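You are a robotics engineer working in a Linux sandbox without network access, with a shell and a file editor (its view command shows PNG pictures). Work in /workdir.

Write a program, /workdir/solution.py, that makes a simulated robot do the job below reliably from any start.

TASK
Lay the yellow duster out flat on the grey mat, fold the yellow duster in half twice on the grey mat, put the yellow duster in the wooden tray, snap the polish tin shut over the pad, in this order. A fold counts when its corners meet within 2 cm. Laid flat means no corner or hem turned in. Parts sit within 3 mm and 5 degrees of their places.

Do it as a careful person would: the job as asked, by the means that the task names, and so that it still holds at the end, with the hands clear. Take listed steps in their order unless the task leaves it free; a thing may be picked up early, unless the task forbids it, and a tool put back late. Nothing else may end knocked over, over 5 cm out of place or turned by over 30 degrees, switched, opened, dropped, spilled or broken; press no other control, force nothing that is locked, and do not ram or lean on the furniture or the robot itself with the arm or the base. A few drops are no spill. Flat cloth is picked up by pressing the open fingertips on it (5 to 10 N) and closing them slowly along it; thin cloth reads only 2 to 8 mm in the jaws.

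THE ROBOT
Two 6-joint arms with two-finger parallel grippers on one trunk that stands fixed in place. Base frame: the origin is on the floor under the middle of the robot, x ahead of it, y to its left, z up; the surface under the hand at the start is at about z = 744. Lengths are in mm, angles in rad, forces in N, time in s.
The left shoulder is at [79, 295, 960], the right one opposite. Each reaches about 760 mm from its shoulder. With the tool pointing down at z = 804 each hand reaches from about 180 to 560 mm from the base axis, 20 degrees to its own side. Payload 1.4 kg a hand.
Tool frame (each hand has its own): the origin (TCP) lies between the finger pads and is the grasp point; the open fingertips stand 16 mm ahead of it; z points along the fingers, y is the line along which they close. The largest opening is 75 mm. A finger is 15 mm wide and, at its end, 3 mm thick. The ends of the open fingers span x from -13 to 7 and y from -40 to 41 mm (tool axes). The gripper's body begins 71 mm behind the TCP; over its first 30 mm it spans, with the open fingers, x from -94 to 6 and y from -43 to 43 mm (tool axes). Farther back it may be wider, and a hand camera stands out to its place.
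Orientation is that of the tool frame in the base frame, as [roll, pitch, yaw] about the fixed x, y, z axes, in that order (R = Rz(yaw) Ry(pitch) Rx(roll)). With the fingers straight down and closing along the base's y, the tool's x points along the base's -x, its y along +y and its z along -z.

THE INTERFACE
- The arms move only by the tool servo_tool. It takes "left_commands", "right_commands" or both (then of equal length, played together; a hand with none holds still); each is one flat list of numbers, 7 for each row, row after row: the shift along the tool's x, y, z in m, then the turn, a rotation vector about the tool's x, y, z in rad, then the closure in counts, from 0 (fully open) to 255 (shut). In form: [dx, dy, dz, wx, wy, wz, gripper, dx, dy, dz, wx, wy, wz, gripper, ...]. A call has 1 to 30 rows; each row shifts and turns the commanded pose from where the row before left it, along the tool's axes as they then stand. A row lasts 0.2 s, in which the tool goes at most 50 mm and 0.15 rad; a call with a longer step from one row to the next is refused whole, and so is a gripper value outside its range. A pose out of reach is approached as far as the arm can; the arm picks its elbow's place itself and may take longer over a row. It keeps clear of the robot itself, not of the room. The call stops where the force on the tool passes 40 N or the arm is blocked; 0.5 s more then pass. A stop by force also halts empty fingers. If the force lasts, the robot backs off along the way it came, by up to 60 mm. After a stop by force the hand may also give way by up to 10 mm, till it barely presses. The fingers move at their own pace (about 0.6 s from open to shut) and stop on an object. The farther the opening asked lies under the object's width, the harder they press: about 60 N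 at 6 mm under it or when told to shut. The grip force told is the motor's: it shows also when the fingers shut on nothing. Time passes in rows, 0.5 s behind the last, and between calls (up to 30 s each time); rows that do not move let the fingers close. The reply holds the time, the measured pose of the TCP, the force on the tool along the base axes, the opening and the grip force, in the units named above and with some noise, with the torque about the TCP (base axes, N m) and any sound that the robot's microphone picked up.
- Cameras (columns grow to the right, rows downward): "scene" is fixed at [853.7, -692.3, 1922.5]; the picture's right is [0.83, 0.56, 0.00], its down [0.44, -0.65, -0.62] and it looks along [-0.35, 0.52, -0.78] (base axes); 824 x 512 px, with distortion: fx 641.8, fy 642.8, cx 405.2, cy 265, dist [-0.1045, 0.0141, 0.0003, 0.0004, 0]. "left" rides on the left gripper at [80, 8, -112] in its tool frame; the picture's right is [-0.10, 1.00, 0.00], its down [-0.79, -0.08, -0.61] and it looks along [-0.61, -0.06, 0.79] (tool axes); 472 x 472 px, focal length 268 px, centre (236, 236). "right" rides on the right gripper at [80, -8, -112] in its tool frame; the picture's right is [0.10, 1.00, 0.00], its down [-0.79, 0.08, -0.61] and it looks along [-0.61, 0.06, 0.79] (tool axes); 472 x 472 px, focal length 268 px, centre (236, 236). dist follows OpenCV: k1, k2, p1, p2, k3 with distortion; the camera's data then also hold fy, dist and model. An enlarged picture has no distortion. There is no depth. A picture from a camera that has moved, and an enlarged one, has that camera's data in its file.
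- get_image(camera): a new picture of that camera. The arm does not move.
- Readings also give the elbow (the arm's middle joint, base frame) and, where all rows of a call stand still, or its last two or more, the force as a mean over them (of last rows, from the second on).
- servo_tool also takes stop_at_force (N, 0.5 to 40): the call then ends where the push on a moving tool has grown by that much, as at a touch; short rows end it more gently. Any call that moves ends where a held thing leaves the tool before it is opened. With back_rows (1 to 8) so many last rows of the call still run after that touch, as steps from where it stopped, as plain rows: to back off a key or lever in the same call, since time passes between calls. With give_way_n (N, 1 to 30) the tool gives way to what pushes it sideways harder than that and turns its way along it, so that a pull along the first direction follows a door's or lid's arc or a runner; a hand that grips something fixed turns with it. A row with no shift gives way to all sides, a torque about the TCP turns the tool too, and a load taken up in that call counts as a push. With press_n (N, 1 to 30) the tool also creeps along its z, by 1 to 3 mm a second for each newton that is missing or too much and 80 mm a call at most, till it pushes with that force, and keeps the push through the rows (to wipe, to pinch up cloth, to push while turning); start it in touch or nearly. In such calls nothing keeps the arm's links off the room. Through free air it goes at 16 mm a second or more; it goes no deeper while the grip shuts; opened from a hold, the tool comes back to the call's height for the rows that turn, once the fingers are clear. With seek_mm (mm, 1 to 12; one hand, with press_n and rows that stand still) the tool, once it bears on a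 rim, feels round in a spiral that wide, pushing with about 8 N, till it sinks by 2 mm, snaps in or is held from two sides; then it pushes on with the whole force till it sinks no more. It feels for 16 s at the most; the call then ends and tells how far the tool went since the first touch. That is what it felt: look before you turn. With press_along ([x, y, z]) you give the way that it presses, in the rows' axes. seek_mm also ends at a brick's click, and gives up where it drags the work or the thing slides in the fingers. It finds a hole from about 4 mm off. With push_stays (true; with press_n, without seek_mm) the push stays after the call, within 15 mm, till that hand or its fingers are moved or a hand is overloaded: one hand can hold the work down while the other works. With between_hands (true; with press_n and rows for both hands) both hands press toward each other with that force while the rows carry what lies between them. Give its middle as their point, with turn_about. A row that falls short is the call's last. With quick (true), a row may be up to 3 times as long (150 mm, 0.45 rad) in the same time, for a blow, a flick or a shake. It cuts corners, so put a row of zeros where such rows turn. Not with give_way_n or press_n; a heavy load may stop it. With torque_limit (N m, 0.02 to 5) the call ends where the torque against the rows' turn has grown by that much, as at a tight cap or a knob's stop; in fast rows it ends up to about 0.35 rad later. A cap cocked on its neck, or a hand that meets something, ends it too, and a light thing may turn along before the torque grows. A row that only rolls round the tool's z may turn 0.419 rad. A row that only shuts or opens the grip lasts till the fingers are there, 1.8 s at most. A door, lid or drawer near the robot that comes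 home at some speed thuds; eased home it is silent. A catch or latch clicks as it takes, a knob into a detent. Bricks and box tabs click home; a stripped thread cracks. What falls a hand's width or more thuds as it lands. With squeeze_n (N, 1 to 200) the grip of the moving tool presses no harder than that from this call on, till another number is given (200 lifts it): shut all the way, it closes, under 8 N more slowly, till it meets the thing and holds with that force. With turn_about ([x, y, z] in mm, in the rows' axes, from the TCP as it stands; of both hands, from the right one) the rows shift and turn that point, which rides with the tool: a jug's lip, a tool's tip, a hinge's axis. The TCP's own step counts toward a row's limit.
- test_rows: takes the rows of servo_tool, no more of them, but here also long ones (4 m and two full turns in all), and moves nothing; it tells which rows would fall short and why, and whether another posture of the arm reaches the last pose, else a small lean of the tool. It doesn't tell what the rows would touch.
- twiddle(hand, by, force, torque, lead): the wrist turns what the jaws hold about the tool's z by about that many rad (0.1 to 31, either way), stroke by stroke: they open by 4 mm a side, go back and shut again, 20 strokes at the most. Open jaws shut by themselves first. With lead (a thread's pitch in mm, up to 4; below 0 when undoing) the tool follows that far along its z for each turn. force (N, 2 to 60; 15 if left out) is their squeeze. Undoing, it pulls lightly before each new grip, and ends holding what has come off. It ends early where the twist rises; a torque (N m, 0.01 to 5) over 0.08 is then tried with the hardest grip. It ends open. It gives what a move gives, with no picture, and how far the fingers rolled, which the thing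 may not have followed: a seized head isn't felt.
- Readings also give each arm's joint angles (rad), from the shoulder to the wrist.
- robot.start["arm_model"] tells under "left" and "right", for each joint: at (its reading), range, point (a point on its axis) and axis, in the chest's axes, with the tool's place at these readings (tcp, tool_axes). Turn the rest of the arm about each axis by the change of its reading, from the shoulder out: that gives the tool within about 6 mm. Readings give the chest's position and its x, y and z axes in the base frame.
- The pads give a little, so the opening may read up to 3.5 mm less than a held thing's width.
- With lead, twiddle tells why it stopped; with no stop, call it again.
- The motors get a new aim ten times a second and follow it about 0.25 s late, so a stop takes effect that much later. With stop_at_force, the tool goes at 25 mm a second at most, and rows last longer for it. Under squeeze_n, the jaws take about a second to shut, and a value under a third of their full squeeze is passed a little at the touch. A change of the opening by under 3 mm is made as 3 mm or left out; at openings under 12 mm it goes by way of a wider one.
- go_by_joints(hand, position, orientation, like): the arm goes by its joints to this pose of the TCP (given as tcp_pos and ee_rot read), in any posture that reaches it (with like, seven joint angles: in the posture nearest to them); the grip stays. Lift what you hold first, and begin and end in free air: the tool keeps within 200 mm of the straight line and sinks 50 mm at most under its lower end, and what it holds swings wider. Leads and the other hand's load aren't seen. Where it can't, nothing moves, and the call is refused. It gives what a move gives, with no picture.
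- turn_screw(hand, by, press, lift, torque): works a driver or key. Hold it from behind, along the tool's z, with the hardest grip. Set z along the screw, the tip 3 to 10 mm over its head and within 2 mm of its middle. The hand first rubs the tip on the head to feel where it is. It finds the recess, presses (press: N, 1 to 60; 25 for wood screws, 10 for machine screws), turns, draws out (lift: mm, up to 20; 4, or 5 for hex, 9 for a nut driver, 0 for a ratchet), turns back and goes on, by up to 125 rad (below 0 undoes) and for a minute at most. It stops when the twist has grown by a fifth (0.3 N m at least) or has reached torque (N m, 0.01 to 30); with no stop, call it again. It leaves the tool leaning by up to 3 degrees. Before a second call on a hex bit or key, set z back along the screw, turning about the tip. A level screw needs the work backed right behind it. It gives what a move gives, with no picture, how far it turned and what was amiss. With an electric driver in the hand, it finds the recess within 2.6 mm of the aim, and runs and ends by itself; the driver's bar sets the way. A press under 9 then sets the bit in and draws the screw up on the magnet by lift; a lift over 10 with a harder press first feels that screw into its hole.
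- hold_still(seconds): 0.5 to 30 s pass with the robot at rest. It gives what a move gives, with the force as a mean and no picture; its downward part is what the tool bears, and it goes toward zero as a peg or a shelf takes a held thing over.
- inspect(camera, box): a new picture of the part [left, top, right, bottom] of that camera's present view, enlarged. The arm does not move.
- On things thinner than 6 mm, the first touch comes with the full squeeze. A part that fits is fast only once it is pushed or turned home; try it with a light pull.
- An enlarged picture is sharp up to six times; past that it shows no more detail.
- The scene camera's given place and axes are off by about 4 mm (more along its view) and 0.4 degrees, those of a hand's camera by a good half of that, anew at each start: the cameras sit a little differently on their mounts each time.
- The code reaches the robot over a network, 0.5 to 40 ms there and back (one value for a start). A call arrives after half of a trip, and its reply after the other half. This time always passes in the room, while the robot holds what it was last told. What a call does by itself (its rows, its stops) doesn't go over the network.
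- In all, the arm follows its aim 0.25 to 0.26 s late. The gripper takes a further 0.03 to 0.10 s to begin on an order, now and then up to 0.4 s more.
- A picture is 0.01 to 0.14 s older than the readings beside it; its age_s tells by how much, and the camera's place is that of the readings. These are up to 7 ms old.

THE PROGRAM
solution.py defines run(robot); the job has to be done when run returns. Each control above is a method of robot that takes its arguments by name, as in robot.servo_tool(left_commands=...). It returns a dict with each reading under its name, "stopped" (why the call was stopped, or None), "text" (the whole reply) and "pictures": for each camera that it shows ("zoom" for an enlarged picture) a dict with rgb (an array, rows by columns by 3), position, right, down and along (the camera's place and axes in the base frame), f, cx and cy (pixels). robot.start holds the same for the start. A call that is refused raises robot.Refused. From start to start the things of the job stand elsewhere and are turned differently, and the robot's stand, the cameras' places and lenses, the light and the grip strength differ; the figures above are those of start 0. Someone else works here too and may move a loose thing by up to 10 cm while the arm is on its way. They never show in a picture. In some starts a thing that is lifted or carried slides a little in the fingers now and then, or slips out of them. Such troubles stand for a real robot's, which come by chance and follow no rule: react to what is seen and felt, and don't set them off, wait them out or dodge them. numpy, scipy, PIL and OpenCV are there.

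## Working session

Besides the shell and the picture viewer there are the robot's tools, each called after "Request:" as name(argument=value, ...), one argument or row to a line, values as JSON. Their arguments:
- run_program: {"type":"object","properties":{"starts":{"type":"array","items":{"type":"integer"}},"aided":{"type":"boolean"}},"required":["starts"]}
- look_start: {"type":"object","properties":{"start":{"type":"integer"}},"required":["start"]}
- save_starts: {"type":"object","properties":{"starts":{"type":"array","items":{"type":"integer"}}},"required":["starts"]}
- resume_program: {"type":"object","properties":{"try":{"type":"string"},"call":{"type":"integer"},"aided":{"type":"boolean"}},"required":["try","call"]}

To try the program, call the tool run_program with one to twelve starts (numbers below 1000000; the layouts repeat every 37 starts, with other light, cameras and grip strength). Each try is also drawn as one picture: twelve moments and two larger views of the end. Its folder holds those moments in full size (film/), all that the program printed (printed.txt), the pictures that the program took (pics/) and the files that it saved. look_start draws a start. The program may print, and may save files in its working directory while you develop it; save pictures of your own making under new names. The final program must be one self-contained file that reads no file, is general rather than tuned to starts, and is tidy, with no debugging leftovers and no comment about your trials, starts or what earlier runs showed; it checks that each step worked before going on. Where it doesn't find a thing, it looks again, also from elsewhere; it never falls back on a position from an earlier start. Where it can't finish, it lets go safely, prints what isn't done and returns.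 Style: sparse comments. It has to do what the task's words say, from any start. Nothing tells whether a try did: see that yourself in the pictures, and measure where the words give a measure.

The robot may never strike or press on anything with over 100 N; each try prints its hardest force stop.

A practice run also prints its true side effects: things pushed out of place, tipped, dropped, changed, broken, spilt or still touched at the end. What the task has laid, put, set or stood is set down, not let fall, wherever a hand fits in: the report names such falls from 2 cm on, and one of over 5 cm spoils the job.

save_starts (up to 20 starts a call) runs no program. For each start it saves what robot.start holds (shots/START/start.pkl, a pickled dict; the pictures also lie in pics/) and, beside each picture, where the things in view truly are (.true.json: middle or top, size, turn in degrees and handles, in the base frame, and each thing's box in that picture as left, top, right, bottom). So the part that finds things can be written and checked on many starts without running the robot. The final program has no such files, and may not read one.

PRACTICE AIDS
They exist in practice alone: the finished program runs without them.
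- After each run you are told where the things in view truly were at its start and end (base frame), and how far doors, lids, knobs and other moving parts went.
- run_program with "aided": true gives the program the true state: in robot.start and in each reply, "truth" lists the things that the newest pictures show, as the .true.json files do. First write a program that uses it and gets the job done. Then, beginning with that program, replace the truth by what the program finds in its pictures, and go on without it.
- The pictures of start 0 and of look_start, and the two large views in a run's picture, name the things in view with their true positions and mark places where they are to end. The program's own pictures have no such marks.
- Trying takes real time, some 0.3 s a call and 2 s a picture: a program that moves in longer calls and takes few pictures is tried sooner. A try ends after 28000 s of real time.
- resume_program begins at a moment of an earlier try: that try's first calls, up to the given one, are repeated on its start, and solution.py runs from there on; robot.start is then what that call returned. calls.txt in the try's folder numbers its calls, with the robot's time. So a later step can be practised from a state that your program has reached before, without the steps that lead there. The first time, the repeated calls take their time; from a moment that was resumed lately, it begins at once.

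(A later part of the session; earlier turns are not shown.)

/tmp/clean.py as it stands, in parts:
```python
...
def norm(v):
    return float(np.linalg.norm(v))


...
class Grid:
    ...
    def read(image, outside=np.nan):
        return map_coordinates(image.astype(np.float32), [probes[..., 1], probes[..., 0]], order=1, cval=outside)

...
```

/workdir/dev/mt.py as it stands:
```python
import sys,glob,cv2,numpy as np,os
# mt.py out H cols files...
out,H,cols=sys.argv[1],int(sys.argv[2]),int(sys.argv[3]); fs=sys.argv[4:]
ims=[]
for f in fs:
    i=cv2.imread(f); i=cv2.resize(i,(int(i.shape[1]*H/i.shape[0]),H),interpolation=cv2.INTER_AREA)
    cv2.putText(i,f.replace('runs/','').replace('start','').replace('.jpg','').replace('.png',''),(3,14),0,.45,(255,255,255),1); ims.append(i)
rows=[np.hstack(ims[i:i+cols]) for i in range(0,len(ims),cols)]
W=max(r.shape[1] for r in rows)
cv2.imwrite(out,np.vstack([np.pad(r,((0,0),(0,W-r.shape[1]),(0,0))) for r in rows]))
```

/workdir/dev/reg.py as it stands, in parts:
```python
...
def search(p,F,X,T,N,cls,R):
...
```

View /tmp/a.jpg

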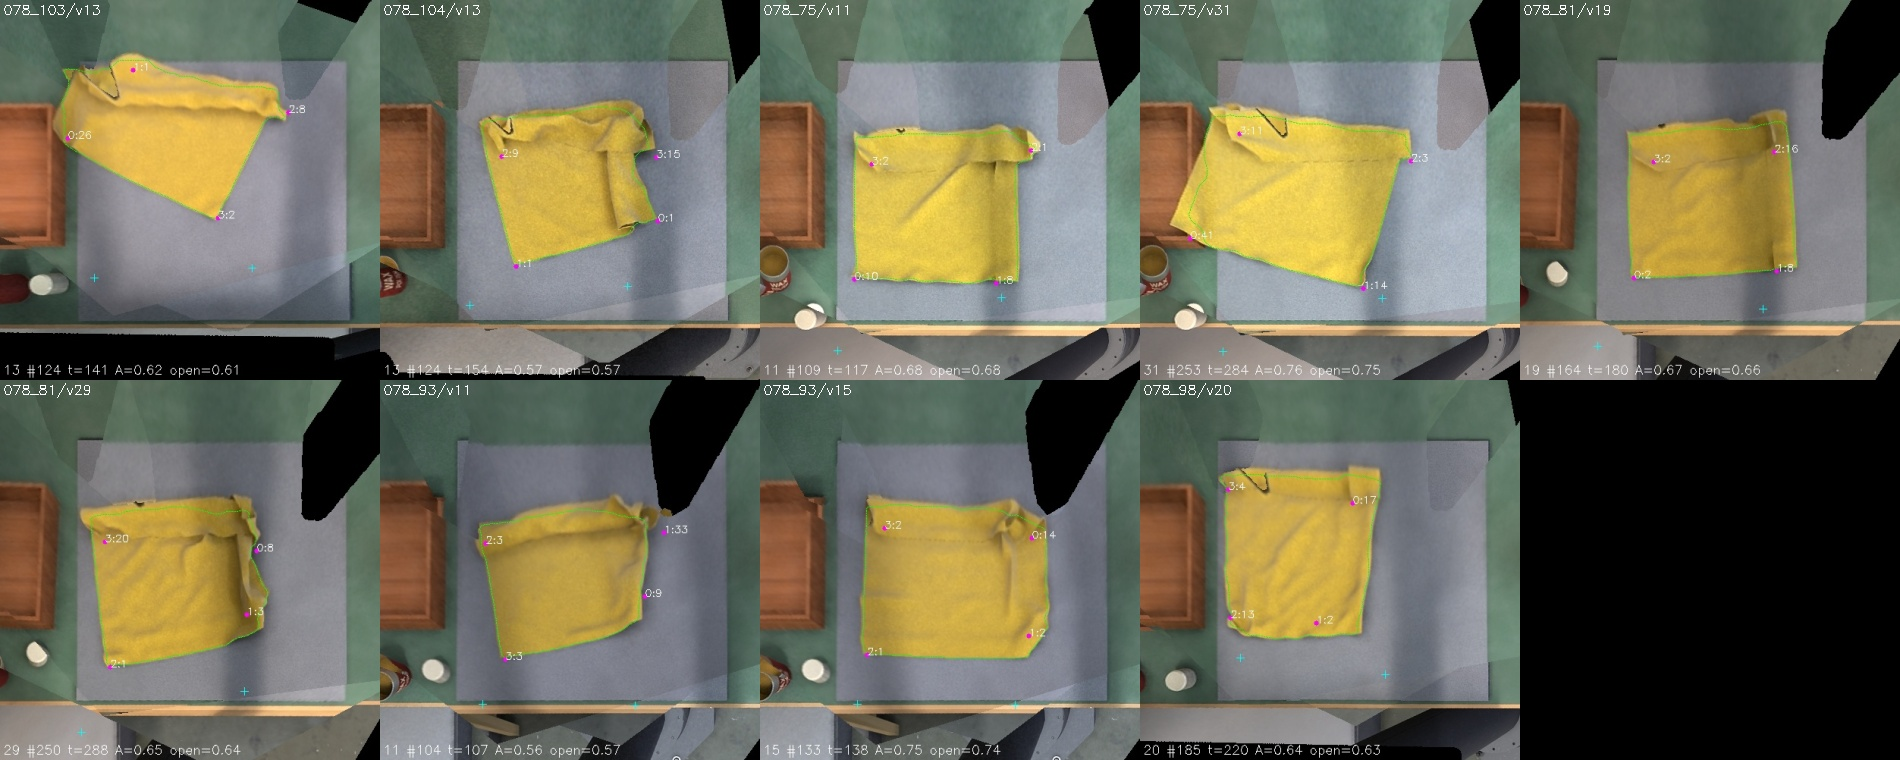

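```bash
cd /workdir; grep -n "def tip_pinch" -A12 src_075/50_hands.py; grep -n "def smooth" -A16 src_075/50_hands.py; grep -n "def pat" -A18 src_075/50_hands.py;  grep -n "def tidy" -A32 src_075/60_duster.py; for s in 75 81 93 98 104; do grep -h "^stretch" runs/078_start$s/log.txt | awk '{printf "%d ",$2}'; echo; done; echo; for s in 30 32 34 36 38 41 56 66; do grep -h "^stretch" runs/075_start$s/log.txt | awk '{printf "%d ",$2}'; echo; done
```

```text
16:def tip_pinch(tip, other=None):
17-    """A corner is pinched along the hem that leads to the other point; any other tip across the rim."""
18-    if other is None or tip.quality < 0.55:
19-        return Pinch(tip.point + 38 * tip.inward, -tip.inward, 44)
20-    sign = 1 if across(tip.inward) @ (other - tip.point) > 0 else -1
21-    along, side = (toward(heading(tip.inward) + way * sign * tip.angle / 2) for way in (1, -1))
22-    return Pinch(tip.point + 8 * side + 32 * along, -along, 40)
23-
24-
25-def hem_pinch(corner, along, back, facing):
26-    """A pinch across the hem that runs along from a corner, with both fingertips on the cloth."""
27-    return Pinch(corner + HEM_INSET * along + HEM_BITE * back, -back, 42, play=0.15, facing=facing)
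28-
227:    def smooth_out(self):
228-        """Opens while pressing, so that the outer fingertips draw the pinched ridge flat."""
229-        rig = self.rig
230-        for hand in HANDS:
231-            self.bench.touch(hand, 6)
232-        rig.move({hand: (rig.tip(hand) + (self.bite[hand] / 2 + 12) * self.outward(hand), None, closure(self.bite[hand] + 4))
233-                  for hand in HANDS}, rows=7, press_n=6)
234-        self.withdraw(HANDS)
235-
236:    def smooth(self, hand, point, out, slack):
237-        """Sets the fingertips on both sides of a pleat by the rim and spreads them."""
238-        rig = self.rig
239-        pinch = Pinch(point - 48 * out, out, 40, play=0.3)
240-        pose = self.pose_for(hand, pinch)
241-        if pose:
242-            self.hover({hand: pose}, 60)
243-            self.alight(hand, pinch, pose)
244-            self.level(hand)
245-            self.bench.press(hand, (rig.tip(hand) + slack / 2 * self.outward(hand), None, closure(40 + slack)), rows=6)
246-            rig.move({hand: (rig.tip(hand) + 90 * UP, None, None)})
247-
248-    def prodding(self, hand, point, azimuths):
249-        """The steepest way for the shut fingers to touch the point, or None."""
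250-        tip = at(point, MAT_Z)
251-        ways = [self.rig.leaned(hand, tip, tool(azimuth)) for azimuth in azimuths]
252-        return next((R for R in ways if self.rig.reaches(hand, tip, R) and self.bench.clears(tip, R)), None)
254:    def pat(self, hand, point, out, R):
255-        """Combs a curled corner outward and presses it down."""
256-        rig = self.rig
257-        start = point - 52 * out
258-        rig.go({hand: [(at(start, MAT_Z + height), R, closure(2)) for height in (50, 14)]}, step=30)
259-        level = self.bench.touch(hand, 5)
260-        rig.settle({hand: (at(start, level + 7), R, None)})
261-        rig.move({hand: (at(point - 22 * out, level + 6), R, None)}, step=12)
262-        note('   comb', rig.tip(hand) - at(point, level), rig.force(hand))
263-        rig.move({hand: (at(point + 3 * out, level + 5), R, None)}, step=12)
264-        note('   comb', rig.tip(hand) - at(point, level), rig.force(hand))
265-        rig.move({hand: [(rig.tip(hand) + 20 * UP, R, None), (at(point - 10 * out, level + 20), R, None), (at(point - 10 * out, level + 8), R, None)]})
266-        self.bench.touch(hand, 8)
267-        self.bench.press(hand, (rig.tip(hand) + at(8 * out, 0), None, None), rows=2)
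268-        rig.move({hand: [(rig.tip(hand) + height * UP, None, None) for height in (15, 90)]})
269-
270-    def give_back(self):
271-        """Lowers whatever cloth is still held onto the mat, and lets go."""
272-        rig = self.rig
117:    def tidy(self, outline):
118-        """Pats down the far corners of a duster that is nearly flat, and smooths its near hem."""
119-        for attempt in range(4):
120-            shape = Rectangle(outline, self.bench.work)
121-            if outline.area < 0.9 * SIDE ** 2 or shape.dent > 36:
122-                break
123-            note('SURVEY', *flatness(self, outline))
124-            middle, along = shape.middle(FAR_EDGE)
125-            side, depth = Frame(middle, heading(along)).local(outline.rim).T
126-            slack = np.where((depth > 270) & (abs(side) < 160) & outline.sure, SIDE - depth, 0)
127-            curled = {hand: index for hand, index in zip(HANDS, (3, 2))
128-                      if not attempt or attempt < 2 and outline.distance(shape.corners[index]) > 9}
129-            if slack.max() < 9 and not curled:
130-                break
131-            for hand, index in curled.items():
132-                self.pat_corner(hand, shape.corners[index], shape.inward(index))
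133-            if slack.max() >= 9:
134-                point = outline.rim[slack.argmax()]
135-                hand = LEFT if point[1] > -60 else RIGHT
136-                note('SMOOTH', hand, float(slack.max()), point)
137-                self.bench.park(set(HANDS) - {hand})
138-                self.hands.smooth(hand, point, across(along), min(slack.max() + 8, 34))
139-            outline = self.survey()
140-        return outline
141-
142-    def pat_corner(self, hand, corner, inward):
143-        out, ahead = -unit(inward.sum(0)), bearing(hand, corner)
144-        R = self.hands.prodding(hand, corner, (ahead, ahead + SIDEWAYS[hand] * np.pi / 2))
145-        note('PAT', hand, corner, R is not None and np.degrees(attitude(hand, corner, R)))
146-        if R is not None:
147-            self.rig.go({hand: [(at(corner - 45 * out, MAT_Z + height), R, closure(2)) for height in (150, 70)]}, rest=1)
148-            self.hands.pat(hand, self.look(hand).corner(corner, inward), out, R)
149-            peek(self.rig, hand, 'patted', at(corner, 750), half=60)
273 292 295 323 255 
309 279 238 242 393 257 245 334 
370 306 237 268 281 
426 342 237 224 300 
424 282 281 283 

361 
237 313 245 422 266 374 313 
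392 297 246 372 379 352 211 327 
424 318 
316 343 339 318 321 409 326 361 342 245 
337 325 297 
322 328 298 447 340 259 
416 310 307 353 298 280 
```

```bash
cd /workdir; python3 - <<'E'
import glob,re
out=[]
for d in sorted(glob.glob('runs/078_start*')):
    L=open(d+'/log.txt').read().split('\n'); arm=False
    for l in L:
        w=l.split()
        if not w: continue
        if w[0]=='LAY' and w[1]=='out': arm=True
        if w[0]=='VIEW': last=w[1]
        if w[0]=='SNAP' and arm: arm=2
        if w[0]=='SURVEY' and arm==2: out.append(f'{d}/v{int(last):02d}.jpg'); arm=False
open('/tmp/fs','w').write(' '.join(out)); print(len(out))
E
python3 dev/mt.py /tmp/b.jpg 320 6 $(cat /tmp/fs)
```

```text
20
```

View /tmp/b.jpg

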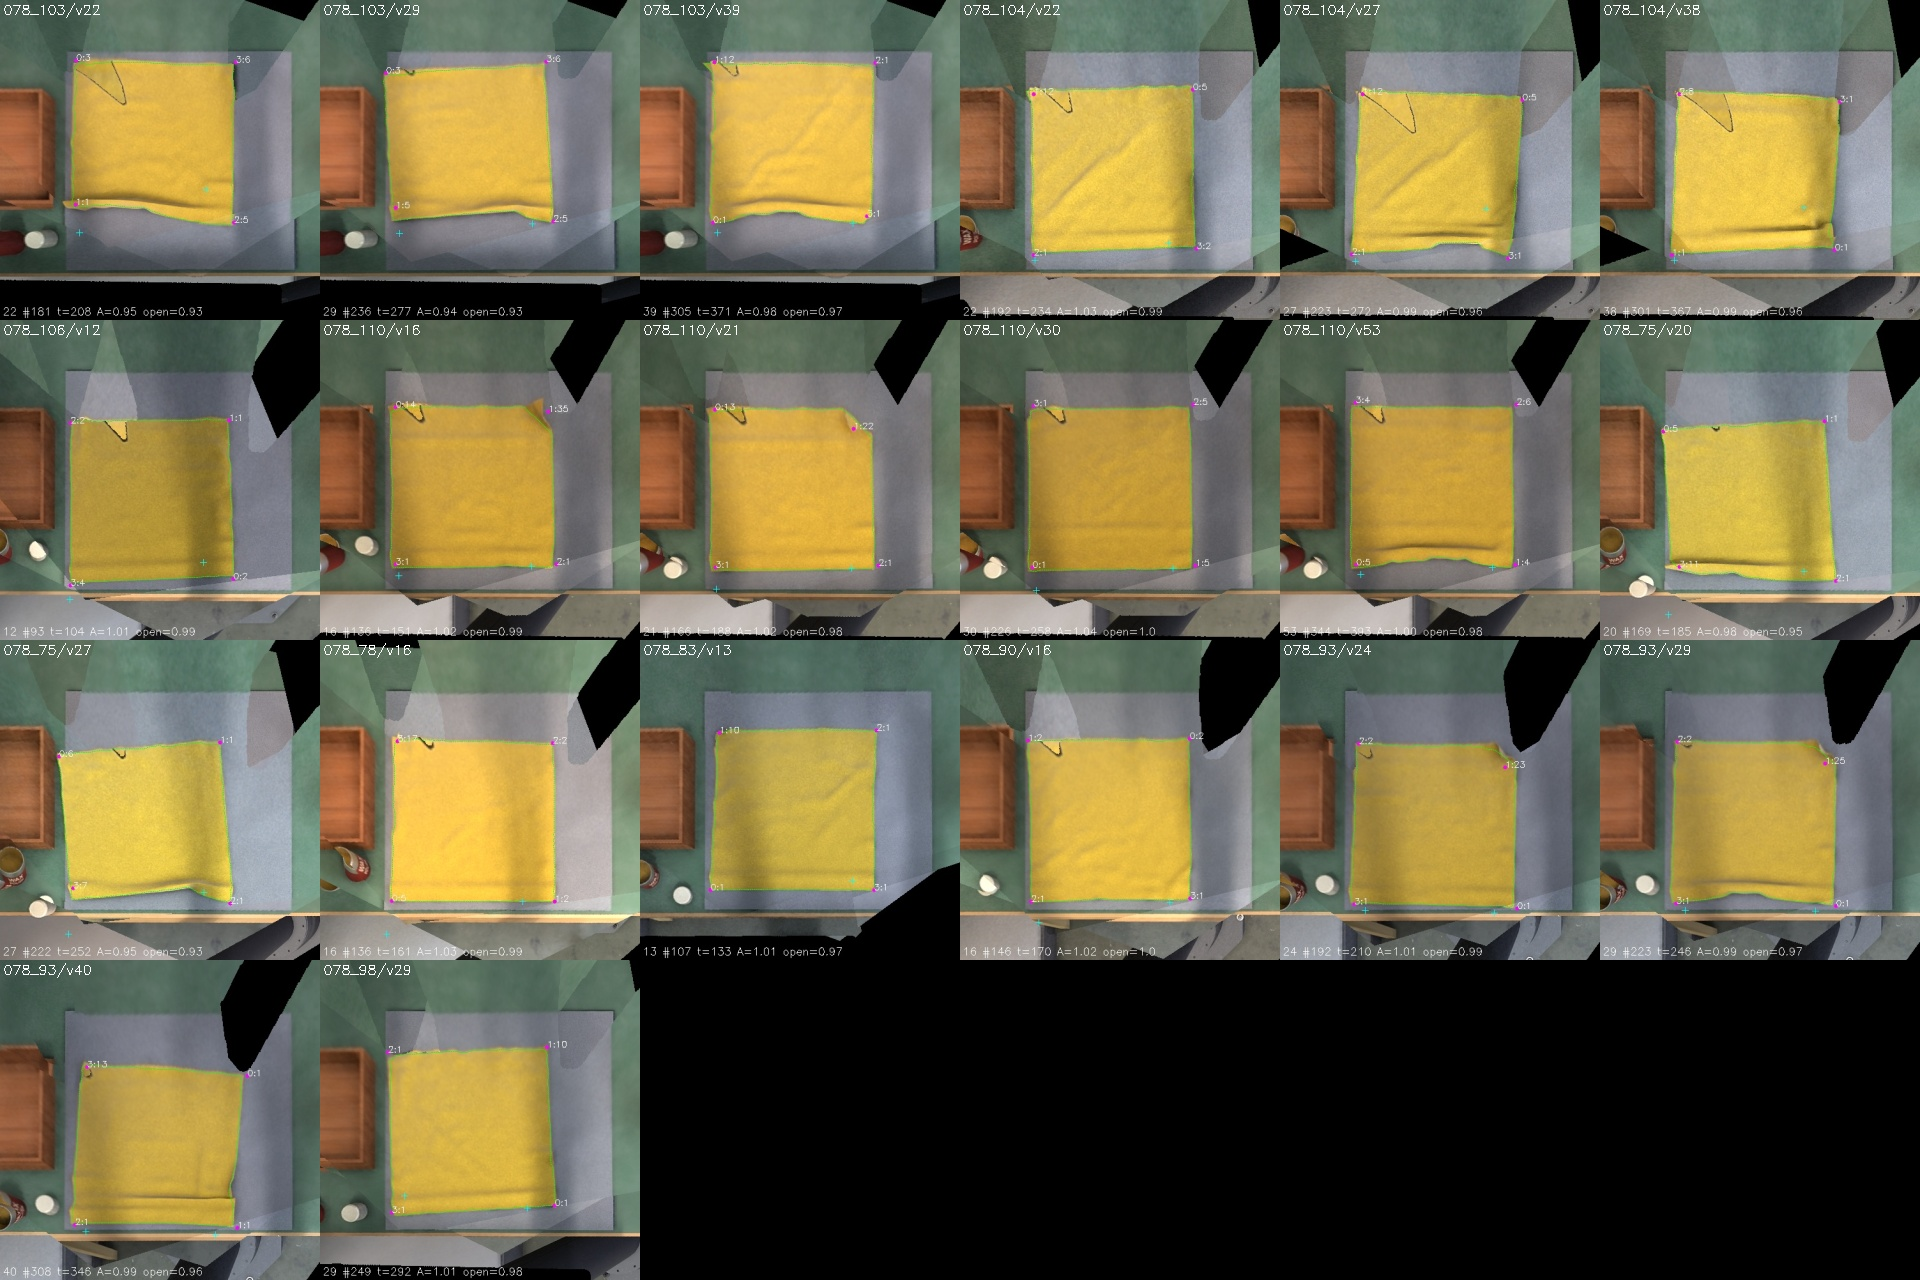

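```bash
cd /workdir; ls runs/078_start103 | grep -v '^[vobpg][0-9r]' ; head -c 600 runs/078_start103/calls.txt; echo; awk '/^LAY out/{c++} c==1' runs/078_start103/log.txt | head -50 | cut -c1-210
```

```text
calib.txt
calls.txt
film
film.png
log.txt
pics
solution.py
1 0.1 s get_image
2 2.8 s servo_tool
3 2.8 s get_image
4 2.8 s get_image
5 5.0 s servo_tool
6 5.0 s get_image
7 5.0 s get_image
8 7.3 s servo_tool
9 7.4 s get_image
10 7.4 s get_image
11 9.6 s servo_tool
12 9.6 s get_image
13 9.6 s get_image
14 13.9 s servo_tool
15 13.9 s inspect
16 13.9 s get_image
17 14.1 s get_image
18 16.4 s servo_tool
19 19.2 s servo_tool
20 19.2 s inspect
21 19.2 s get_image
22 20.5 s servo_tool
23 21.2 s servo_tool
24 22.8 s servo_tool
25 23.7 s servo_tool
26 24.6 s servo_tool
27 26.6 s servo_tool
28 27.5 s servo_tool
29 29.4 s servo_tool
30 31.5 s servo_tool
31 32.5 s 
LAY out
  #153 servo_tool t=176.4 w=610 16  l[406, 77, 841] F[-1, 0, 0] g75.0 r[430, -243, 837] F[-1, 0, 0] g74.7
  sighted left 28 [-2.1 -0.8  0.4] [ 0.   0.2 -0.3]
  sighted right 24 [2.4 1.2 0.5] [ 0.2 -0.5 -0.2]
VIEW 18 #156 t=176 A=0.85 corners [[672, 62, 749], [370, 82, 745], [400, -257, 752], [622, -203, 746]] open 0.8 top 773.0
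  sighted left 29 [-2.2 -0.7  0.4] [ 0.   0.2 -0.2]
VIEW 19 #157 t=176 A=0.45 corners [[672, 62, 749], [370, 82, 745], [400, -257, 752], [622, -203, 746]] open 0.8 top 773.0
  #158 servo_tool t=178.2 w=614 2  l[400, 78, 796] F[1, 0, 0] g42.4
  #159 servo_tool t=178.9 w=615 1  l[398, 76, 769] F[-1, 1, 1] g42.4
  #160 servo_tool t=180.4 w=620 5 {'press_n': 8} l[397, 76, 761] F[0, -1, 12] g42.4
   uneven 0.27 slope 0.13 outer 0.27 0.13
  #161 servo_tool t=182.4 w=626 7 {'press_n': 8} l[408, 80, 762] F[-2, -3, 10] g2.3
NIP left => 2.3 at [388.2  85.7] err [-0.2  0.1 -4.1] att [ -2.9  -0.3 -84.8]
  sighted right 24 [2.3 1.2 0.6] [ 0.2 -0.4 -0.2]
VIEW 20 #162 t=182 A=0.17 corners [[668, 69, 749], [390, 86, 745], [400, -257, 752], [622, -203, 746]] open 0.79 top 774.0
  #163 servo_tool t=184.1 w=632 2  r[430, -243, 797] F[0, 0, 0] g41.6
  #164 servo_tool t=184.8 w=634 1  r[429, -246, 771] F[-2, 0, 1] g41.6
  #165 servo_tool t=186.3 w=639 5 {'press_n': 8} r[429, -244, 761] F[-1, -1, 11] g41.6
   uneven 0.01 slope -0.24 outer 0.01 -0.24
  #166 servo_tool t=188.2 w=646 7 {'press_n': 8} r[439, -243, 762] F[-3, -1, 9] g5.7
  #167 servo_tool t=188.9 w=649 1  r[439, -243, 762] F[-4, -1, 10] g5.7
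NIP right => 5.7 at [ 425.4 -241.6] err [-0.6  0.2 -5.2] att [ -2.9  -0.3 -84.8]
  #168 servo_tool t=190.4 w=654 2  l[413, 78, 819] F[1, 0, -1] g2.3 r[445, -243, 821] F[0, 0, -1] g2.3
  #169 servo_tool t=193.1 w=664 11  l[492, 102, 1130] F[2, -1, 0] g2.3 r[490, -240, 1136] F[0, 0, -1] g2.3
SNAP 21 taut corners [[511, 96, 800], [507, 102, 1096], [490, -247, 1104], [537, -237, 814]] open 0.1 top 1131.0 [ 495.7  104.9 1106.2] [ 499.3 -234.3 1114.2]
  #171 servo_tool t=195.3 w=675 8 {'quick': True} l[494, 100, 895] F[3, -1, 0] g2.1 r[485, -231, 892] F[2, 0, 0] g2.3
  #172 servo_tool t=197.2 w=684 7  l[360, 97, 778] F[-1, 1, 1] g2.1 r[352, -238, 775] F[-2, -1, 1] g2.3
  #173 servo_tool t=198.8 w=689 5 {'press_n': 6} l[360, 99, 772] F[0, 1, 4] g2.1
  #174 servo_tool t=200.3 w=694 5 {'press_n': 6} r[352, -238, 765] F[0, 0, 0] g2.3
  #175 servo_tool t=201.8 w=698 5 {'press_n': 6} r[352, -238, 764] F[0, -1, 9] g2.3
  #176 servo_tool t=203.8 w=704 7 {'press_n': 6} l[337, 98, 762] F[4, 0, 6] g45.2 r[337, -236, 764] F[3, 0, 8] g45.8
  #177 servo_tool t=204.7 w=707 2  l[328, 100, 837] F[0, 0, -1] g45.4 r[319, -238, 841] F[0, 0, -2] g46.2
  #178 servo_tool t=208.2 w=710 15  l[278, 90, 1092] F[1, 1, 0] g72.6 r[374, -184, 1028] F[0, 0, 0] g73.2
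  sighted left 84 [-0.5  1.7 -0.7] [0.1 0.2 0. ]
  sighted right 67 [-1.  -0.6  1.1] [ 0.  -0.1 -0.1]
VIEW 22 #181 t=208 A=0.95 corners [[658, 103, 747], [341, 104, 745], [302, -243, 749], [654, -247, 750]] open 0.93 top 771.0
SURVEY lengths [356.9 357.3 344.8 296.5] dent 20.97 area 0.95 yaw -0.99 TRUE [[658, 103, 747], [341, 104, 745], [302, -243, 749], [654, -247, 750]] pairs [317. 317. 349. 350.] all 496 top 771.0
SMOOTH left 36.71 [341.6  31.3]
  #182 servo_tool t=210.4 w=715 5  r[330, -335, 1060] F[0, 1, 0] g73.2
  #183 servo_tool t=213.7 w=717 14  l[376, 21, 827] F[-1, 0, 1] g72.6
  #184 servo_tool t=214.7 w=718 2  l[376, 20, 798] F[0, 1, 0] g40.1
  #185 servo_tool t=215.4 w=721 1  l[377, 18, 771] F[2, 0, 0] g40.1
  #186 servo_tool t=216.9 w=725 5 {'press_n': 8} l[377, 18, 762] F[0, 0, 9] g40.1
   uneven 0.88 slope 0.05 outer 0.88 0.05
  #187 servo_tool t=217.8 w=729 2 {'press_n': 8} l[378, 19, 762] F[-3, 2, 8] g39.9
   uneven -0.57 slope -0.74 outer -0.57 -0.74
  #188 servo_tool t=218.9 w=732 2 {'press_n': 8} l[378, 19, 762] F[0, -3, 10] g40.1
  #189 servo_tool t=220.8 w=738 7 {'press_n': 8} l[375, 17, 764] F[5, 0, 10] g73.2
STROKE left 34.0 17.0 2.43 73.2 [ 4.7 -0.4 10.5] -0.78
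  #190 servo_tool t=221.9 w=741 3  l[365, 18, 846] F[0, 1, -1] g73.5
```

```bash
cd /workdir; cat > dev/so.py <<'E'
import glob,re,sys,numpy as np
for d in sorted(sum([glob.glob(f'runs/{r}_start*') for r in sys.argv[1:]],[])):
    L=open(d+'/log.txt').read().split('\n')
    for i,l in enumerate(L):
        if not l.startswith('LAY out'): continue
        nip={}; pos={}; rec=None
        for m in L[i+1:i+120]:
            if m.startswith('NIP'): nip[m.split()[1][0]]=(pos[m.split()[1][0]][0][2],float(m.split()[3]))
            if m.startswith('  #'):
                now={h:(np.array(eval(p)),eval(f)) for h,p,f in re.findall(r' ([lr])(\[.*?\]) F(\[.*?\])',m)}
                if "'press_n': 6" in m and len(now)==2: rec=(dict(pos),now)
                pos.update(now)
            if m.startswith('SURVEY') and rec:
                C=np.array(eval(re.search(r'TRUE (\[\[.*?\]\])',m).group(1))); c=C[:,:2].mean(0)
                o=[int(np.argmax((C[:,:2]-c)@q)) for q in ([-1,1],[1,1],[-1,-1],[1,-1])]
                sl={'l':352-np.linalg.norm(C[o[0]]-C[o[1]]),'r':352-np.linalg.norm(C[o[2]]-C[o[3]])}
                print(d[5:].ljust(13),*[f"| {h} slack {sl[h]:3.0f} gap {nip[h][1]:.1f} z0 {rec[0][h][0][2]-nip[h][0]:3d} Fz {rec[0][h][1][2]:2d} z1 {rec[1][h][0][2]-nip[h][0]:2d} dx {rec[1][h][0][0]-rec[0][h][0][0]:3d} F {rec[1][h][1][0]:2d},{rec[1][h][1][2]:2d}" for h in 'lr'],'x',rec[0]['l'][0][0]); break
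            if m.startswith(('SETBACK','LAY')): break
E
python3 dev/so.py 075 078
```

```text
075_start30   | l slack  12 gap 2.0 z0   2 Fz  4 z1 -4 dx -50 F  1,-1 | r slack  19 gap 3.0 z0   3 Fz  5 z1  1 dx -39 F  2, 0 x 354
075_start30   | l slack  -4 gap 3.8 z0   1 Fz  8 z1  2 dx -21 F  4, 8 | r slack  -0 gap 4.3 z0   1 Fz  9 z1  3 dx -15 F  5, 8 x 342
075_start32   | l slack  11 gap 2.2 z0   2 Fz  8 z1  2 dx -23 F  5, 8 | r slack  30 gap 1.4 z0   2 Fz  9 z1  3 dx -18 F  3, 7 x 360
075_start32   | l slack  -1 gap 2.5 z0   0 Fz  5 z1  1 dx -23 F  2, 6 | r slack  39 gap 2.2 z0   1 Fz  9 z1  3 dx -13 F  4,10 x 368
075_start34   | l slack  -5 gap 2.2 z0   1 Fz  8 z1  2 dx -19 F  4, 7 | r slack   1 gap 2.2 z0   0 Fz 11 z1  1 dx -18 F  3, 6 x 419
075_start34   | l slack  -5 gap 2.0 z0   1 Fz  8 z1  2 dx -18 F  5, 8 | r slack   2 gap 2.2 z0   1 Fz  5 z1  1 dx -18 F  2, 7 x 418
075_start34   | l slack 352 gap 1.7 z0   0 Fz  8 z1  1 dx  -9 F  5, 7 | r slack 352 gap 2.8 z0   3 Fz  5 z1  1 dx -19 F  4, 7 x 417
075_start36   | l slack   2 gap 3.4 z0   0 Fz  7 z1  2 dx -19 F  2, 7 | r slack   2 gap 3.6 z0   0 Fz 11 z1  2 dx -15 F  6, 9 x 334
075_start38   | l slack   2 gap 2.3 z0   4 Fz  7 z1 -1 dx -26 F  5, 8 | r slack   3 gap 5.7 z0   1 Fz  8 z1  2 dx -14 F  4,10 x 422
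075_start38   | l slack   3 gap 2.3 z0   1 Fz  4 z1  1 dx -23 F  4, 8 | r slack  -3 gap 2.3 z0   1 Fz  8 z1  2 dx -16 F  4, 8 x 417
075_start38   | l slack   4 gap 2.3 z0   3 Fz  9 z1  1 dx -31 F  3, 5 | r slack   4 gap 2.3 z0   0 Fz  9 z1  1 dx -18 F  4, 7 x 421
075_start38   | l slack  15 gap 2.3 z0   2 Fz  7 z1  2 dx -24 F  5, 8 | r slack  78 gap 1.5 z0   6 Fz  4 z1  2 dx -24 F  2, 6 x 420
075_start41   | l slack   4 gap 4.2 z0   1 Fz  8 z1  2 dx -21 F  4, 7 | r slack   4 gap 2.1 z0   1 Fz 10 z1  2 dx -14 F  4, 7 x 371
075_start43   | l slack  -2 gap 2.2 z0   1 Fz 11 z1  1 dx -23 F  4, 9 | r slack   6 gap 2.2 z0   0 Fz 12 z1  1 dx -14 F  4, 9 x 341
075_start46   | l slack  43 gap 4.5 z0   6 Fz  3 z1  1 dx -52 F  1,-1 | r slack   2 gap 4.8 z0   1 Fz  4 z1  2 dx -53 F  1,-1 x 346
075_start46   | l slack   4 gap 2.2 z0   1 Fz  7 z1  1 dx -21 F  4, 8 | r slack  97 gap 2.5 z0   0 Fz 10 z1  1 dx -15 F  5, 7 x 343
075_start46   | l slack   3 gap 2.2 z0   0 Fz  9 z1  2 dx -20 F  4, 9 | r slack 131 gap 3.0 z0   1 Fz  5 z1 -1 dx -20 F  4, 5 x 350
075_start46   | l slack  -1 gap 3.0 z0  -1 Fz  9 z1  1 dx -22 F  4, 8 | r slack   1 gap 4.8 z0   1 Fz  9 z1  2 dx -18 F  4, 9 x 342
075_start46   | l slack   1 gap 2.2 z0   1 Fz  8 z1  2 dx -19 F  3, 8 | r slack   3 gap 3.8 z0   1 Fz  9 z1  2 dx -19 F  1, 4 x 352
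075_start46   | l slack   7 gap 3.8 z0   1 Fz  6 z1  2 dx -19 F  4,10 | r slack   2 gap 3.0 z0   0 Fz  9 z1  2 dx -16 F  4, 9 x 346
075_start46   | l slack   6 gap 3.5 z0   0 Fz  6 z1  1 dx -19 F  5,10 | r slack   2 gap 2.0 z0   1 Fz  3 z1  2 dx -17 F  4, 7 x 350
075_start46   | l slack  -2 gap 3.2 z0   0 Fz 10 z1  2 dx -19 F  2, 8 | r slack  29 gap 2.5 z0   1 Fz  9 z1  2 dx -17 F  5, 9 x 346
075_start46   | l slack  -1 gap 4.5 z0   0 Fz  9 z1  1 dx -20 F  4,10 | r slack  31 gap 2.5 z0   1 Fz  5 z1  2 dx -19 F  4, 6 x 350
075_start46   | l slack  -4 gap 2.5 z0  -1 Fz  8 z1  0 dx -21 F  4, 9 | r slack   5 gap 2.8 z0   1 Fz  7 z1  2 dx -17 F  4, 8 x 341
075_start46   | l slack   2 gap 2.8 z0   1 Fz  8 z1  2 dx -20 F  4, 9 | r slack  29 gap 3.5 z0   2 Fz  7 z1  2 dx -20 F  5, 8 x 351
075_start47   | l slack  -2 gap 2.7 z0   3 Fz  9 z1  1 dx -27 F  1, 4 | r slack   3 gap 2.7 z0   0 Fz  4 z1  0 dx -15 F  3, 7 x 339
075_start53   | l slack  32 gap 2.6 z0   1 Fz  6 z1  2 dx -18 F  5, 9 | r slack  -1 gap 1.9 z0   2 Fz  5 z1  1 dx -15 F  5, 7 x 418
075_start56   | l slack  -4 gap 2.0 z0   0 Fz  7 z1  2 dx -17 F  5, 8 | r slack   6 gap 2.0 z0   1 Fz  8 z1  2 dx -16 F  3, 8 x 421
075_start56   | l slack  -5 gap 2.3 z0   0 Fz  6 z1  2 dx -16 F  4, 9 | r slack   4 gap 2.0 z0   1 Fz  6 z1  2 dx -18 F  3, 9 x 424
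075_start56   | l slack  19 gap 3.3 z0   1 Fz  6 z1  1 dx -24 F  3, 8 | r slack  12 gap 2.0 z0   0 Fz  8 z1  2 dx -22 F  4, 7 x 425
075_start66   | l slack  17 gap 3.2 z0   1 Fz  8 z1  2 dx -19 F  5,10 | r slack  -0 gap 2.3 z0   0 Fz 10 z1  2 dx -14 F  5,11 x 342
075_start66   | l slack  62 gap 1.7 z0   4 Fz  6 z1 -1 dx -28 F  4, 6 | r slack  16 gap 3.0 z0   1 Fz 11 z1  3 dx -10 F  5, 9 x 347
078_start103  | l slack  35 gap 2.3 z0  10 Fz  4 z1  0 dx -23 F  4, 6 | r slack  -0 gap 5.7 z0   2 Fz  9 z1  2 dx -15 F  3, 8 x 360
078_start103  | l slack  56 gap 2.7 z0   2 Fz  8 z1  2 dx -20 F  4,10 | r slack   2 gap 6.8 z0   1 Fz  9 z1  2 dx -15 F  4, 7 x 358
078_start103  | l slack   1 gap 2.1 z0   1 Fz  8 z1  2 dx -21 F  4, 8 | r slack  17 gap 2.3 z0   0 Fz  9 z1  2 dx -16 F  5,11 x 358
078_start104  | l slack  -1 gap 2.3 z0   1 Fz  4 z1  2 dx -23 F  4, 9 | r slack   2 gap 2.2 z0   0 Fz 11 z1  3 dx -12 F  4, 8 x 344
078_start104  | l slack   0 gap 2.2 z0   0 Fz  9 z1  2 dx -23 F  4, 8 | r slack   4 gap 2.0 z0   2 Fz  8 z1  2 dx -16 F  4, 8 x 343
078_start104  | l slack  -1 gap 2.3 z0   1 Fz  7 z1  1 dx -25 F  2, 5 | r slack  27 gap 2.2 z0   2 Fz  6 z1  3 dx -15 F  3, 8 x 345
078_start106  | l slack  -4 gap 2.2 z0   0 Fz  8 z1  1 dx -22 F  5, 9 | r slack   5 gap 2.2 z0   2 Fz 10 z1  4 dx -11 F  5,10 x 365
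078_start110  | l slack   7 gap 3.6 z0  -1 Fz  8 z1  1 dx -18 F  5, 9 | r slack  16 gap 3.0 z0   1 Fz 13 z1  2 dx -19 F  3, 7 x 352
078_start110  | l slack   6 gap 2.7 z0   0 Fz 11 z1  2 dx -19 F  4, 7 | r slack  46 gap 2.1 z0   1 Fz  8 z1  1 dx -17 F  5, 9 x 346
078_start110  | l slack  -3 gap 2.7 z0   1 Fz  4 z1  2 dx -20 F  4, 8 | r slack  -1 gap 3.2 z0   1 Fz  6 z1  1 dx -18 F  5,10 x 347
078_start110  | l slack  -3 gap 2.5 z0   0 Fz  9 z1  2 dx -17 F  4, 9 | r slack   1 gap 2.9 z0   2 Fz  5 z1  2 dx -18 F  3, 7 x 351
078_start75   | l slack  53 gap 2.8 z0   7 Fz  7 z1 -1 dx -27 F  5, 6 | r slack   1 gap 3.4 z0   2 Fz  7 z1  4 dx -15 F  4, 8 x 417
078_start75   | l slack  62 gap 2.9 z0   1 Fz  8 z1  1 dx -19 F  5, 9 | r slack  -2 gap 3.4 z0   1 Fz  7 z1  2 dx -16 F  4,10 x 419
078_start78   | l slack   2 gap 2.6 z0   0 Fz  6 z1 -1 dx -22 F  4, 7 | r slack   4 gap 2.4 z0   1 Fz  6 z1  2 dx -14 F  4,10 x 374
078_start83   | l slack   7 gap 2.2 z0   0 Fz  8 z1  1 dx -21 F  3, 8 | r slack   2 gap 2.2 z0   1 Fz  7 z1  2 dx -17 F  4, 8 x 342
078_start90   | l slack  -1 gap 2.2 z0   0 Fz  7 z1  1 dx -19 F  4, 8 | r slack   1 gap 6.2 z0   3 Fz  5 z1  0 dx -17 F  4, 9 x 420
078_start93   | l slack   1 gap 2.2 z0   1 Fz  9 z1  3 dx -19 F  4, 9 | r slack  40 gap 1.9 z0   1 Fz  4 z1  2 dx -18 F  4, 9 x 420
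078_start93   | l slack  -3 gap 1.9 z0   0 Fz 10 z1  2 dx -19 F  5, 9 | r slack  38 gap 2.2 z0  -1 Fz  8 z1  1 dx -15 F  4, 8 x 425
078_start93   | l slack   5 gap 2.2 z0   2 Fz  8 z1  3 dx -20 F  4, 8 | r slack  18 gap 2.2 z0   1 Fz  7 z1  2 dx -20 F  5, 8 x 422
078_start98   | l slack  -0 gap 5.9 z0   4 Fz  9 z1  4 dx -22 F  3, 8 | r slack   5 gap 4.1 z0   0 Fz  7 z1  1 dx -13 F  4, 9 x 337
```

```bash
cd /workdir; awk '/^FLAT/{c++} c>=1' runs/078_start106/log.txt | grep -v "sighted\|uneven" | head -60 | cut -c1-230; echo; awk '/^STRIP/{c++} c>=1' runs/078_start83/log.txt | grep -v "sighted\|uneven" | awk '/^PEEK.*raised/{c++} c>=1' | head -24 | cut -c1-260
```

```text
FLAT lengths [355.5 342.1 343.8 352.8] dent 4.78 area 1.01 yaw 0.98 TRUE [[333, -347, 746], [680, -338, 745], [676, 9, 746], [320, 10, 748]] pairs [347. 347. 347. 356.] all 501 top 752.0
  #98 servo_tool t=110.2 w=335 15  l[494, -11, 911] F[-2, 2, -1] g72.7 r[506, -330, 902] F[-2, 1, 0] g75.0
VIEW 17 #101 t=110 A=1.01 corners [[333, -347, 746], [680, -338, 745], [676, 9, 746], [320, 10, 748]] open 0.99 top 752.0
VIEW 18 #102 t=110 A=0.91 corners [[333, -347, 746], [680, -338, 745], [676, 9, 746], [320, 10, 748]] open 0.99 top 752.0
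  #103 servo_tool t=112.5 w=341 4  l[499, -8, 797] F[-4, 2, 0] g39.9
  #104 servo_tool t=113.2 w=342 1  l[502, -11, 772] F[-2, 1, -1] g39.9
  #105 servo_tool t=114.8 w=345 5 {'press_n': 8} l[503, -12, 767] F[-3, 2, 7] g39.8
  #106 servo_tool t=115.8 w=347 2 {'press_n': 8} l[502, -12, 767] F[-4, 2, 8] g39.9
  #107 servo_tool t=116.8 w=349 2 {'press_n': 8} l[503, -11, 767] F[-3, 3, 9] g39.9
  #108 servo_tool t=118.9 w=356 7 {'press_n': 8} l[506, -15, 767] F[-2, 2, 9] g1.5
NIP left => 1.5 at [513.7  -8.4] err [ 0.5 -1.5 -0.1] att [-20.1  -0.  -89.9]
VIEW 19 #109 t=119 A=0.31 corners [[332, -345, 746], [680, -335, 745], [660, 20, 745], [331, 13, 748]] open 0.97 top 755.0
  #110 servo_tool t=120.5 w=362 4  r[505, -330, 792] F[-1, 0, 0] g40.0
  #111 servo_tool t=121.3 w=364 1  r[506, -331, 768] F[0, 0, 2] g40.0
  #112 servo_tool t=122.8 w=368 5 {'press_n': 8} r[506, -331, 763] F[-2, -1, 9] g40.0
  #113 servo_tool t=130.0 w=392 7 {'press_n': 8} r[507, -328, 763] F[-1, -1, 10] g3.4
NIP right => 3.4 at [ 510.6 -328.3] err [-1.   0.4  1.4] att [ -2.9  -0.1 -88.3]
VIEW 20 #116 t=130 A=0.91 corners [[346, -352, 746], [651, -346, 745], [659, 8, 745], [327, 5, 747]] open 0.91 top 764.0
LOPSIDED left None 146.64 TRUE [[346, -352, 746], [651, -346, 745], [659, 8, 745], [327, 5, 747]] pairs [305. 305. 332. 332.] all 478 top 764.0 [517.3 -11.2 746. ]
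LOPSIDED right 158.17 141.03 TRUE [[346, -352, 746], [651, -346, 745], [659, 8, 745], [327, 5, 747]] pairs [305. 305. 332. 332.] all 478 top 764.0 [ 509.5 -327.7  743.2]
  #117 servo_tool t=132.1 w=403 5 {'press_n': 6} r[507, -328, 764] F[1, 0, 8] g3.4
  #118 servo_tool t=134.1 w=410 7 {'press_n': 6} r[511, -329, 764] F[-1, 0, 5] g44.1
  #119 servo_tool t=135.0 w=413 2  r[504, -325, 840] F[1, -1, -2] g44.2
  #120 servo_tool t=136.4 w=416 4  r[505, -330, 905] F[1, -1, 0] g75.0
VIEW 21 #121 t=136 A=0.28 corners [[346, -352, 746], [652, -344, 745], [659, 8, 745], [327, 5, 747]] open 0.91 top 763.0
  #122 servo_tool t=138.0 w=421 4  r[512, -335, 795] F[0, 0, 0] g39.5
  #123 servo_tool t=138.8 w=423 1  r[514, -333, 770] F[0, 0, 0] g39.5
  #124 servo_tool t=140.3 w=426 5 {'press_n': 8} r[513, -333, 763] F[-2, -1, 10] g39.6
  #125 servo_tool t=143.2 w=437 7 {'press_n': 8} r[515, -332, 765] F[-1, -1, 0] g5.0 stopped in row 6 (right hand): the held thing left the tool; the commanded pose is now the measured one
  #126 servo_tool t=143.9 w=439 1  r[515, -332, 765] F[0, 1, 1] g1.8
NIP right => 1.8 at [ 516.7 -331. ] err [-0.3  1.2  1.2] att [ -2.9  -0.2 -87. ]
  #127 servo_tool t=145.4 w=445 5  l[503, -13, 962] F[-2, 0, -1] g0.0 r[503, -303, 960] F[-2, 13, -11] g1.7
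  #128 servo_tool t=146.2 w=449 1  l[502, -13, 967] F[2, 0, 0] g0.0 r[502, -313, 965] F[0, 22, -16] g1.7
SETBACK the duster slipped out of the fingers
  #129 servo_tool t=147.2 w=451 1  l[502, -13, 967] F[2, 0, 1] g30.0
  #130 servo_tool t=150.5 w=460 14  l[325, 328, 1057] F[0, 0, 0] g75.0
  #131 servo_tool t=152.2 w=466 6  r[524, -356, 784] F[-2, 8, 2] g1.7
  #132 servo_tool t=153.4 w=469 3  r[531, -377, 781] F[0, 1, 0] g35.6
  #133 servo_tool t=154.3 w=471 2  r[522, -376, 857] F[-1, 0, 0] g35.6
  #134 servo_tool t=157.5 w=473 13  l[270, 4, 1095] F[0, 2, -1] g75.0 r[361, -278, 1072] F[1, 0, 1] g75.0
VIEW 22 #137 t=158 A=0.56 corners [[508, -359, 745], [510, -340, 745], [653, -60, 745], [325, -62, 747]] open 0.57 top 797.0
SURVEY lengths [334.7 284.3 296.3 274.1] dent 122.55 area 0.56 yaw 25.5 TRUE [[508, -359, 745], [510, -340, 745], [653, -60, 745], [325, -62, 747]] pairs [ 19.  19. 314. 328.] all 349 top 797.0
LAY pair 3.1 [332.1 -62.3] [ 506.9 -347.7] q 1.0 0.12 links 0.68 0.02 True
  #138 servo_tool t=160.8 w=477 10  l[342, -97, 838] F[0, -1, 0] g75.0 r[503, -336, 833] F[1, 0, 0] g75.0
VIEW 23 #141 t=161 A=0.57 corners [[508, -359, 745], [510, -340, 745], [653, -60, 745], [325, -62, 747]] open 0.57 top 797.0
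  #142 servo_tool t=162.5 w=480 2  l[339, -102, 794] F[0, 0, 0] g40.0
  #143 servo_tool t=163.3 w=481 1  l[338, -102, 770] F[0, 1, 1] g40.0
  #144 servo_tool t=164.8 w=485 5 {'press_n': 8} l[338, -102, 767] F[1, 2, 8] g40.0
  #145 servo_tool t=166.8 w=490 7 {'press_n': 8} l[340, -112, 768] F[-2, 4, 7] g3.6
NIP left => 3.6 at [349.8 -86.3] err [-1.4 -0.2  3.6] att [ 1.1 -2.6 22.4]
  #146 servo_tool t=167.7 w=493 2  r[504, -339, 793] F[1, 0, 0] g43.7
  #147 servo_tool t=168.4 w=495 1  r[502, -338, 769] F[0, 0, 0] g43.7
  #148 servo_tool t=170.0 w=503 5 {'press_n': 8} r[502, -338, 763] F[-2, 0, 9] g43.5
  #149 servo_tool t=170.9 w=507 2 {'press_n': 8} r[502, -338, 763] F[1, 0, 7] g43.5
  #150 servo_tool t=171.9 w=511 2 {'press_n': 8} r[502, -339, 762] F[0, -1, 7] g43.5
  #151 servo_tool t=172.8 w=515 2 {'press_n': 8} r[502, -339, 761] F[-1, -1, 9] g43.5
  #152 servo_tool t=174.8 w=521 7 {'press_n': 8} r[501, -322, 763] F[1, -3, 10] g4.1
  #153 servo_tool t=175.5 w=523 1  r[501, -322, 762] F[2, -4, 10] g4.1
NIP right => 4.1 at [ 503.5 -336. ] err [-0.8  0.5  0.3] att [ 0.1 -2.9  1.2]
  #154 servo_tool t=177.0 w=528 2  l[348, -116, 822] F[3, 0, -2] g2.2 r[498, -318, 826] F[2, 0, 0] g3.8

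PEEK 29 right raised peel 0.00 TRUE [[478, -59, 784], [470, -57, 800], [479, -311, 747], [479, -310, 745]] pairs [18. 18.  2.  2.] all 260 top 803.0
CLEAR 12.15
  #182 servo_tool t=214.4 w=780 20  l[317, 42, 932] F[0, 0, 1] g2.3 r[476, 22, 925] F[0, 1, 1] g2.2
CLEAR 82.27
VIEW 30 #183 t=214 A=0.30 corners [[482, 40, 915], [477, 26, 924], [509, -135, 747], [509, -134, 745]] open 0.28 top 924.0
ENDS guessed [ 311.5 -148.5  482.2 -153. ] seen [ 163.4 -151.   335.7 -139.3] 5.73 TRUE [[482, 40, 915], [477, 26, 924], [509, -135, 747], [509, -134, 745]] pairs [17. 17.  2.  2.] all 245 top 924.0
  #184 servo_tool t=216.5 w=792 10  l[152, -5, 878] F[0, 3, 3] g2.3 r[309, -19, 846] F[0, 0, 1] g2.2 left hand out of reach, approached as far as the arm can: row 6 (row 6: the arm would meet the robot's body; short by 22.0 mm and 0.0 rad)
  #185 servo_tool t=217.4 w=796 6  l[150, -5, 878] F[1, 0, 0] g2.3 r[306, -22, 852] F[0, 0, 1] g2.2 left hand out of reach, approached as far as the arm can: row 2 (row 2: the arm would meet the robot's body; short by 27.0 mm and 0.0 rad)
  #186 servo_tool t=218.3 w=800 6  l[149, -3, 878] F[1, -1, 1] g2.3 r[308, -22, 850] F[0, 0, 1] g2.2 left hand out of reach, approached as far as the arm can: row 2 (row 2: the arm would meet the robot's body; short by 25.0 mm and 0.0 rad)
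SETBACK the arm was stopped on its way
  #187 servo_tool t=220.5 w=814 8  l[350, -19, 781] F[-1, 0, 4] g2.3 r[498, -34, 771] F[-1, 0, 2] g2.2
  #188 servo_tool t=221.9 w=821 3  l[354, -28, 789] F[-2, 0, 7] g35.6 r[497, -32, 774] F[-2, -1, 1] g35.8
  #189 servo_tool t=222.8 w=827 2  l[316, 18, 840] F[1, -2, 0] g36.0 r[490, -98, 815] F[1, 0, -1] g35.8
  #190 servo_tool t=227.6 w=832 21  l[310, 112, 1084] F[-1, 0, -1] g73.1 r[293, -165, 1080] F[1, 0, 0] g74.9
VIEW 31 #193 t=228 A=0.22 corners [[507, 4, 754], [509, -4, 764], [485, -52, 747], [484, -50, 745]] open 0.23 top 782.0
UNFOLD [112.9 231.1 161.3 166.9] 16.54
  #194 servo_tool t=230.1 w=838 6  l[327, 330, 1063] F[1, 0, 2] g73.1
  #195 servo_tool t=232.5 w=840 9  r[464, -40, 851] F[-1, -1, 0] g74.9
VIEW 32 #197 t=232 A=0.22 corners [[507, 4, 754], [509, -4, 764], [485, -52, 747], [484, -50, 745]] open 0.23 top 782.0
  #198 servo_tool t=233.9 w=843 2  r[460, -34, 797] F[0, 0, 0] g39.6
  #199 servo_tool t=234.6 w=845 1  r[461, -35, 770] F[-4, -1, 1] g39.6
  #200 servo_tool t=236.1 w=851 5 {'press_n': 8} r[461, -35, 764] F[3, 1, 12] g39.6
  #201 servo_tool t=237.1 w=855 2 {'press_n': 8} r[461, -34, 765] F[-2, -2, 5] g39.8
  #202 servo_tool t=238.4 w=865 7 {'press_n': 8} r[460, -34, 766] F[1, 1, 4] g27.5 stopped in row 2 (right hand): the held thing left the tool; the commanded pose is now the measured one
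```

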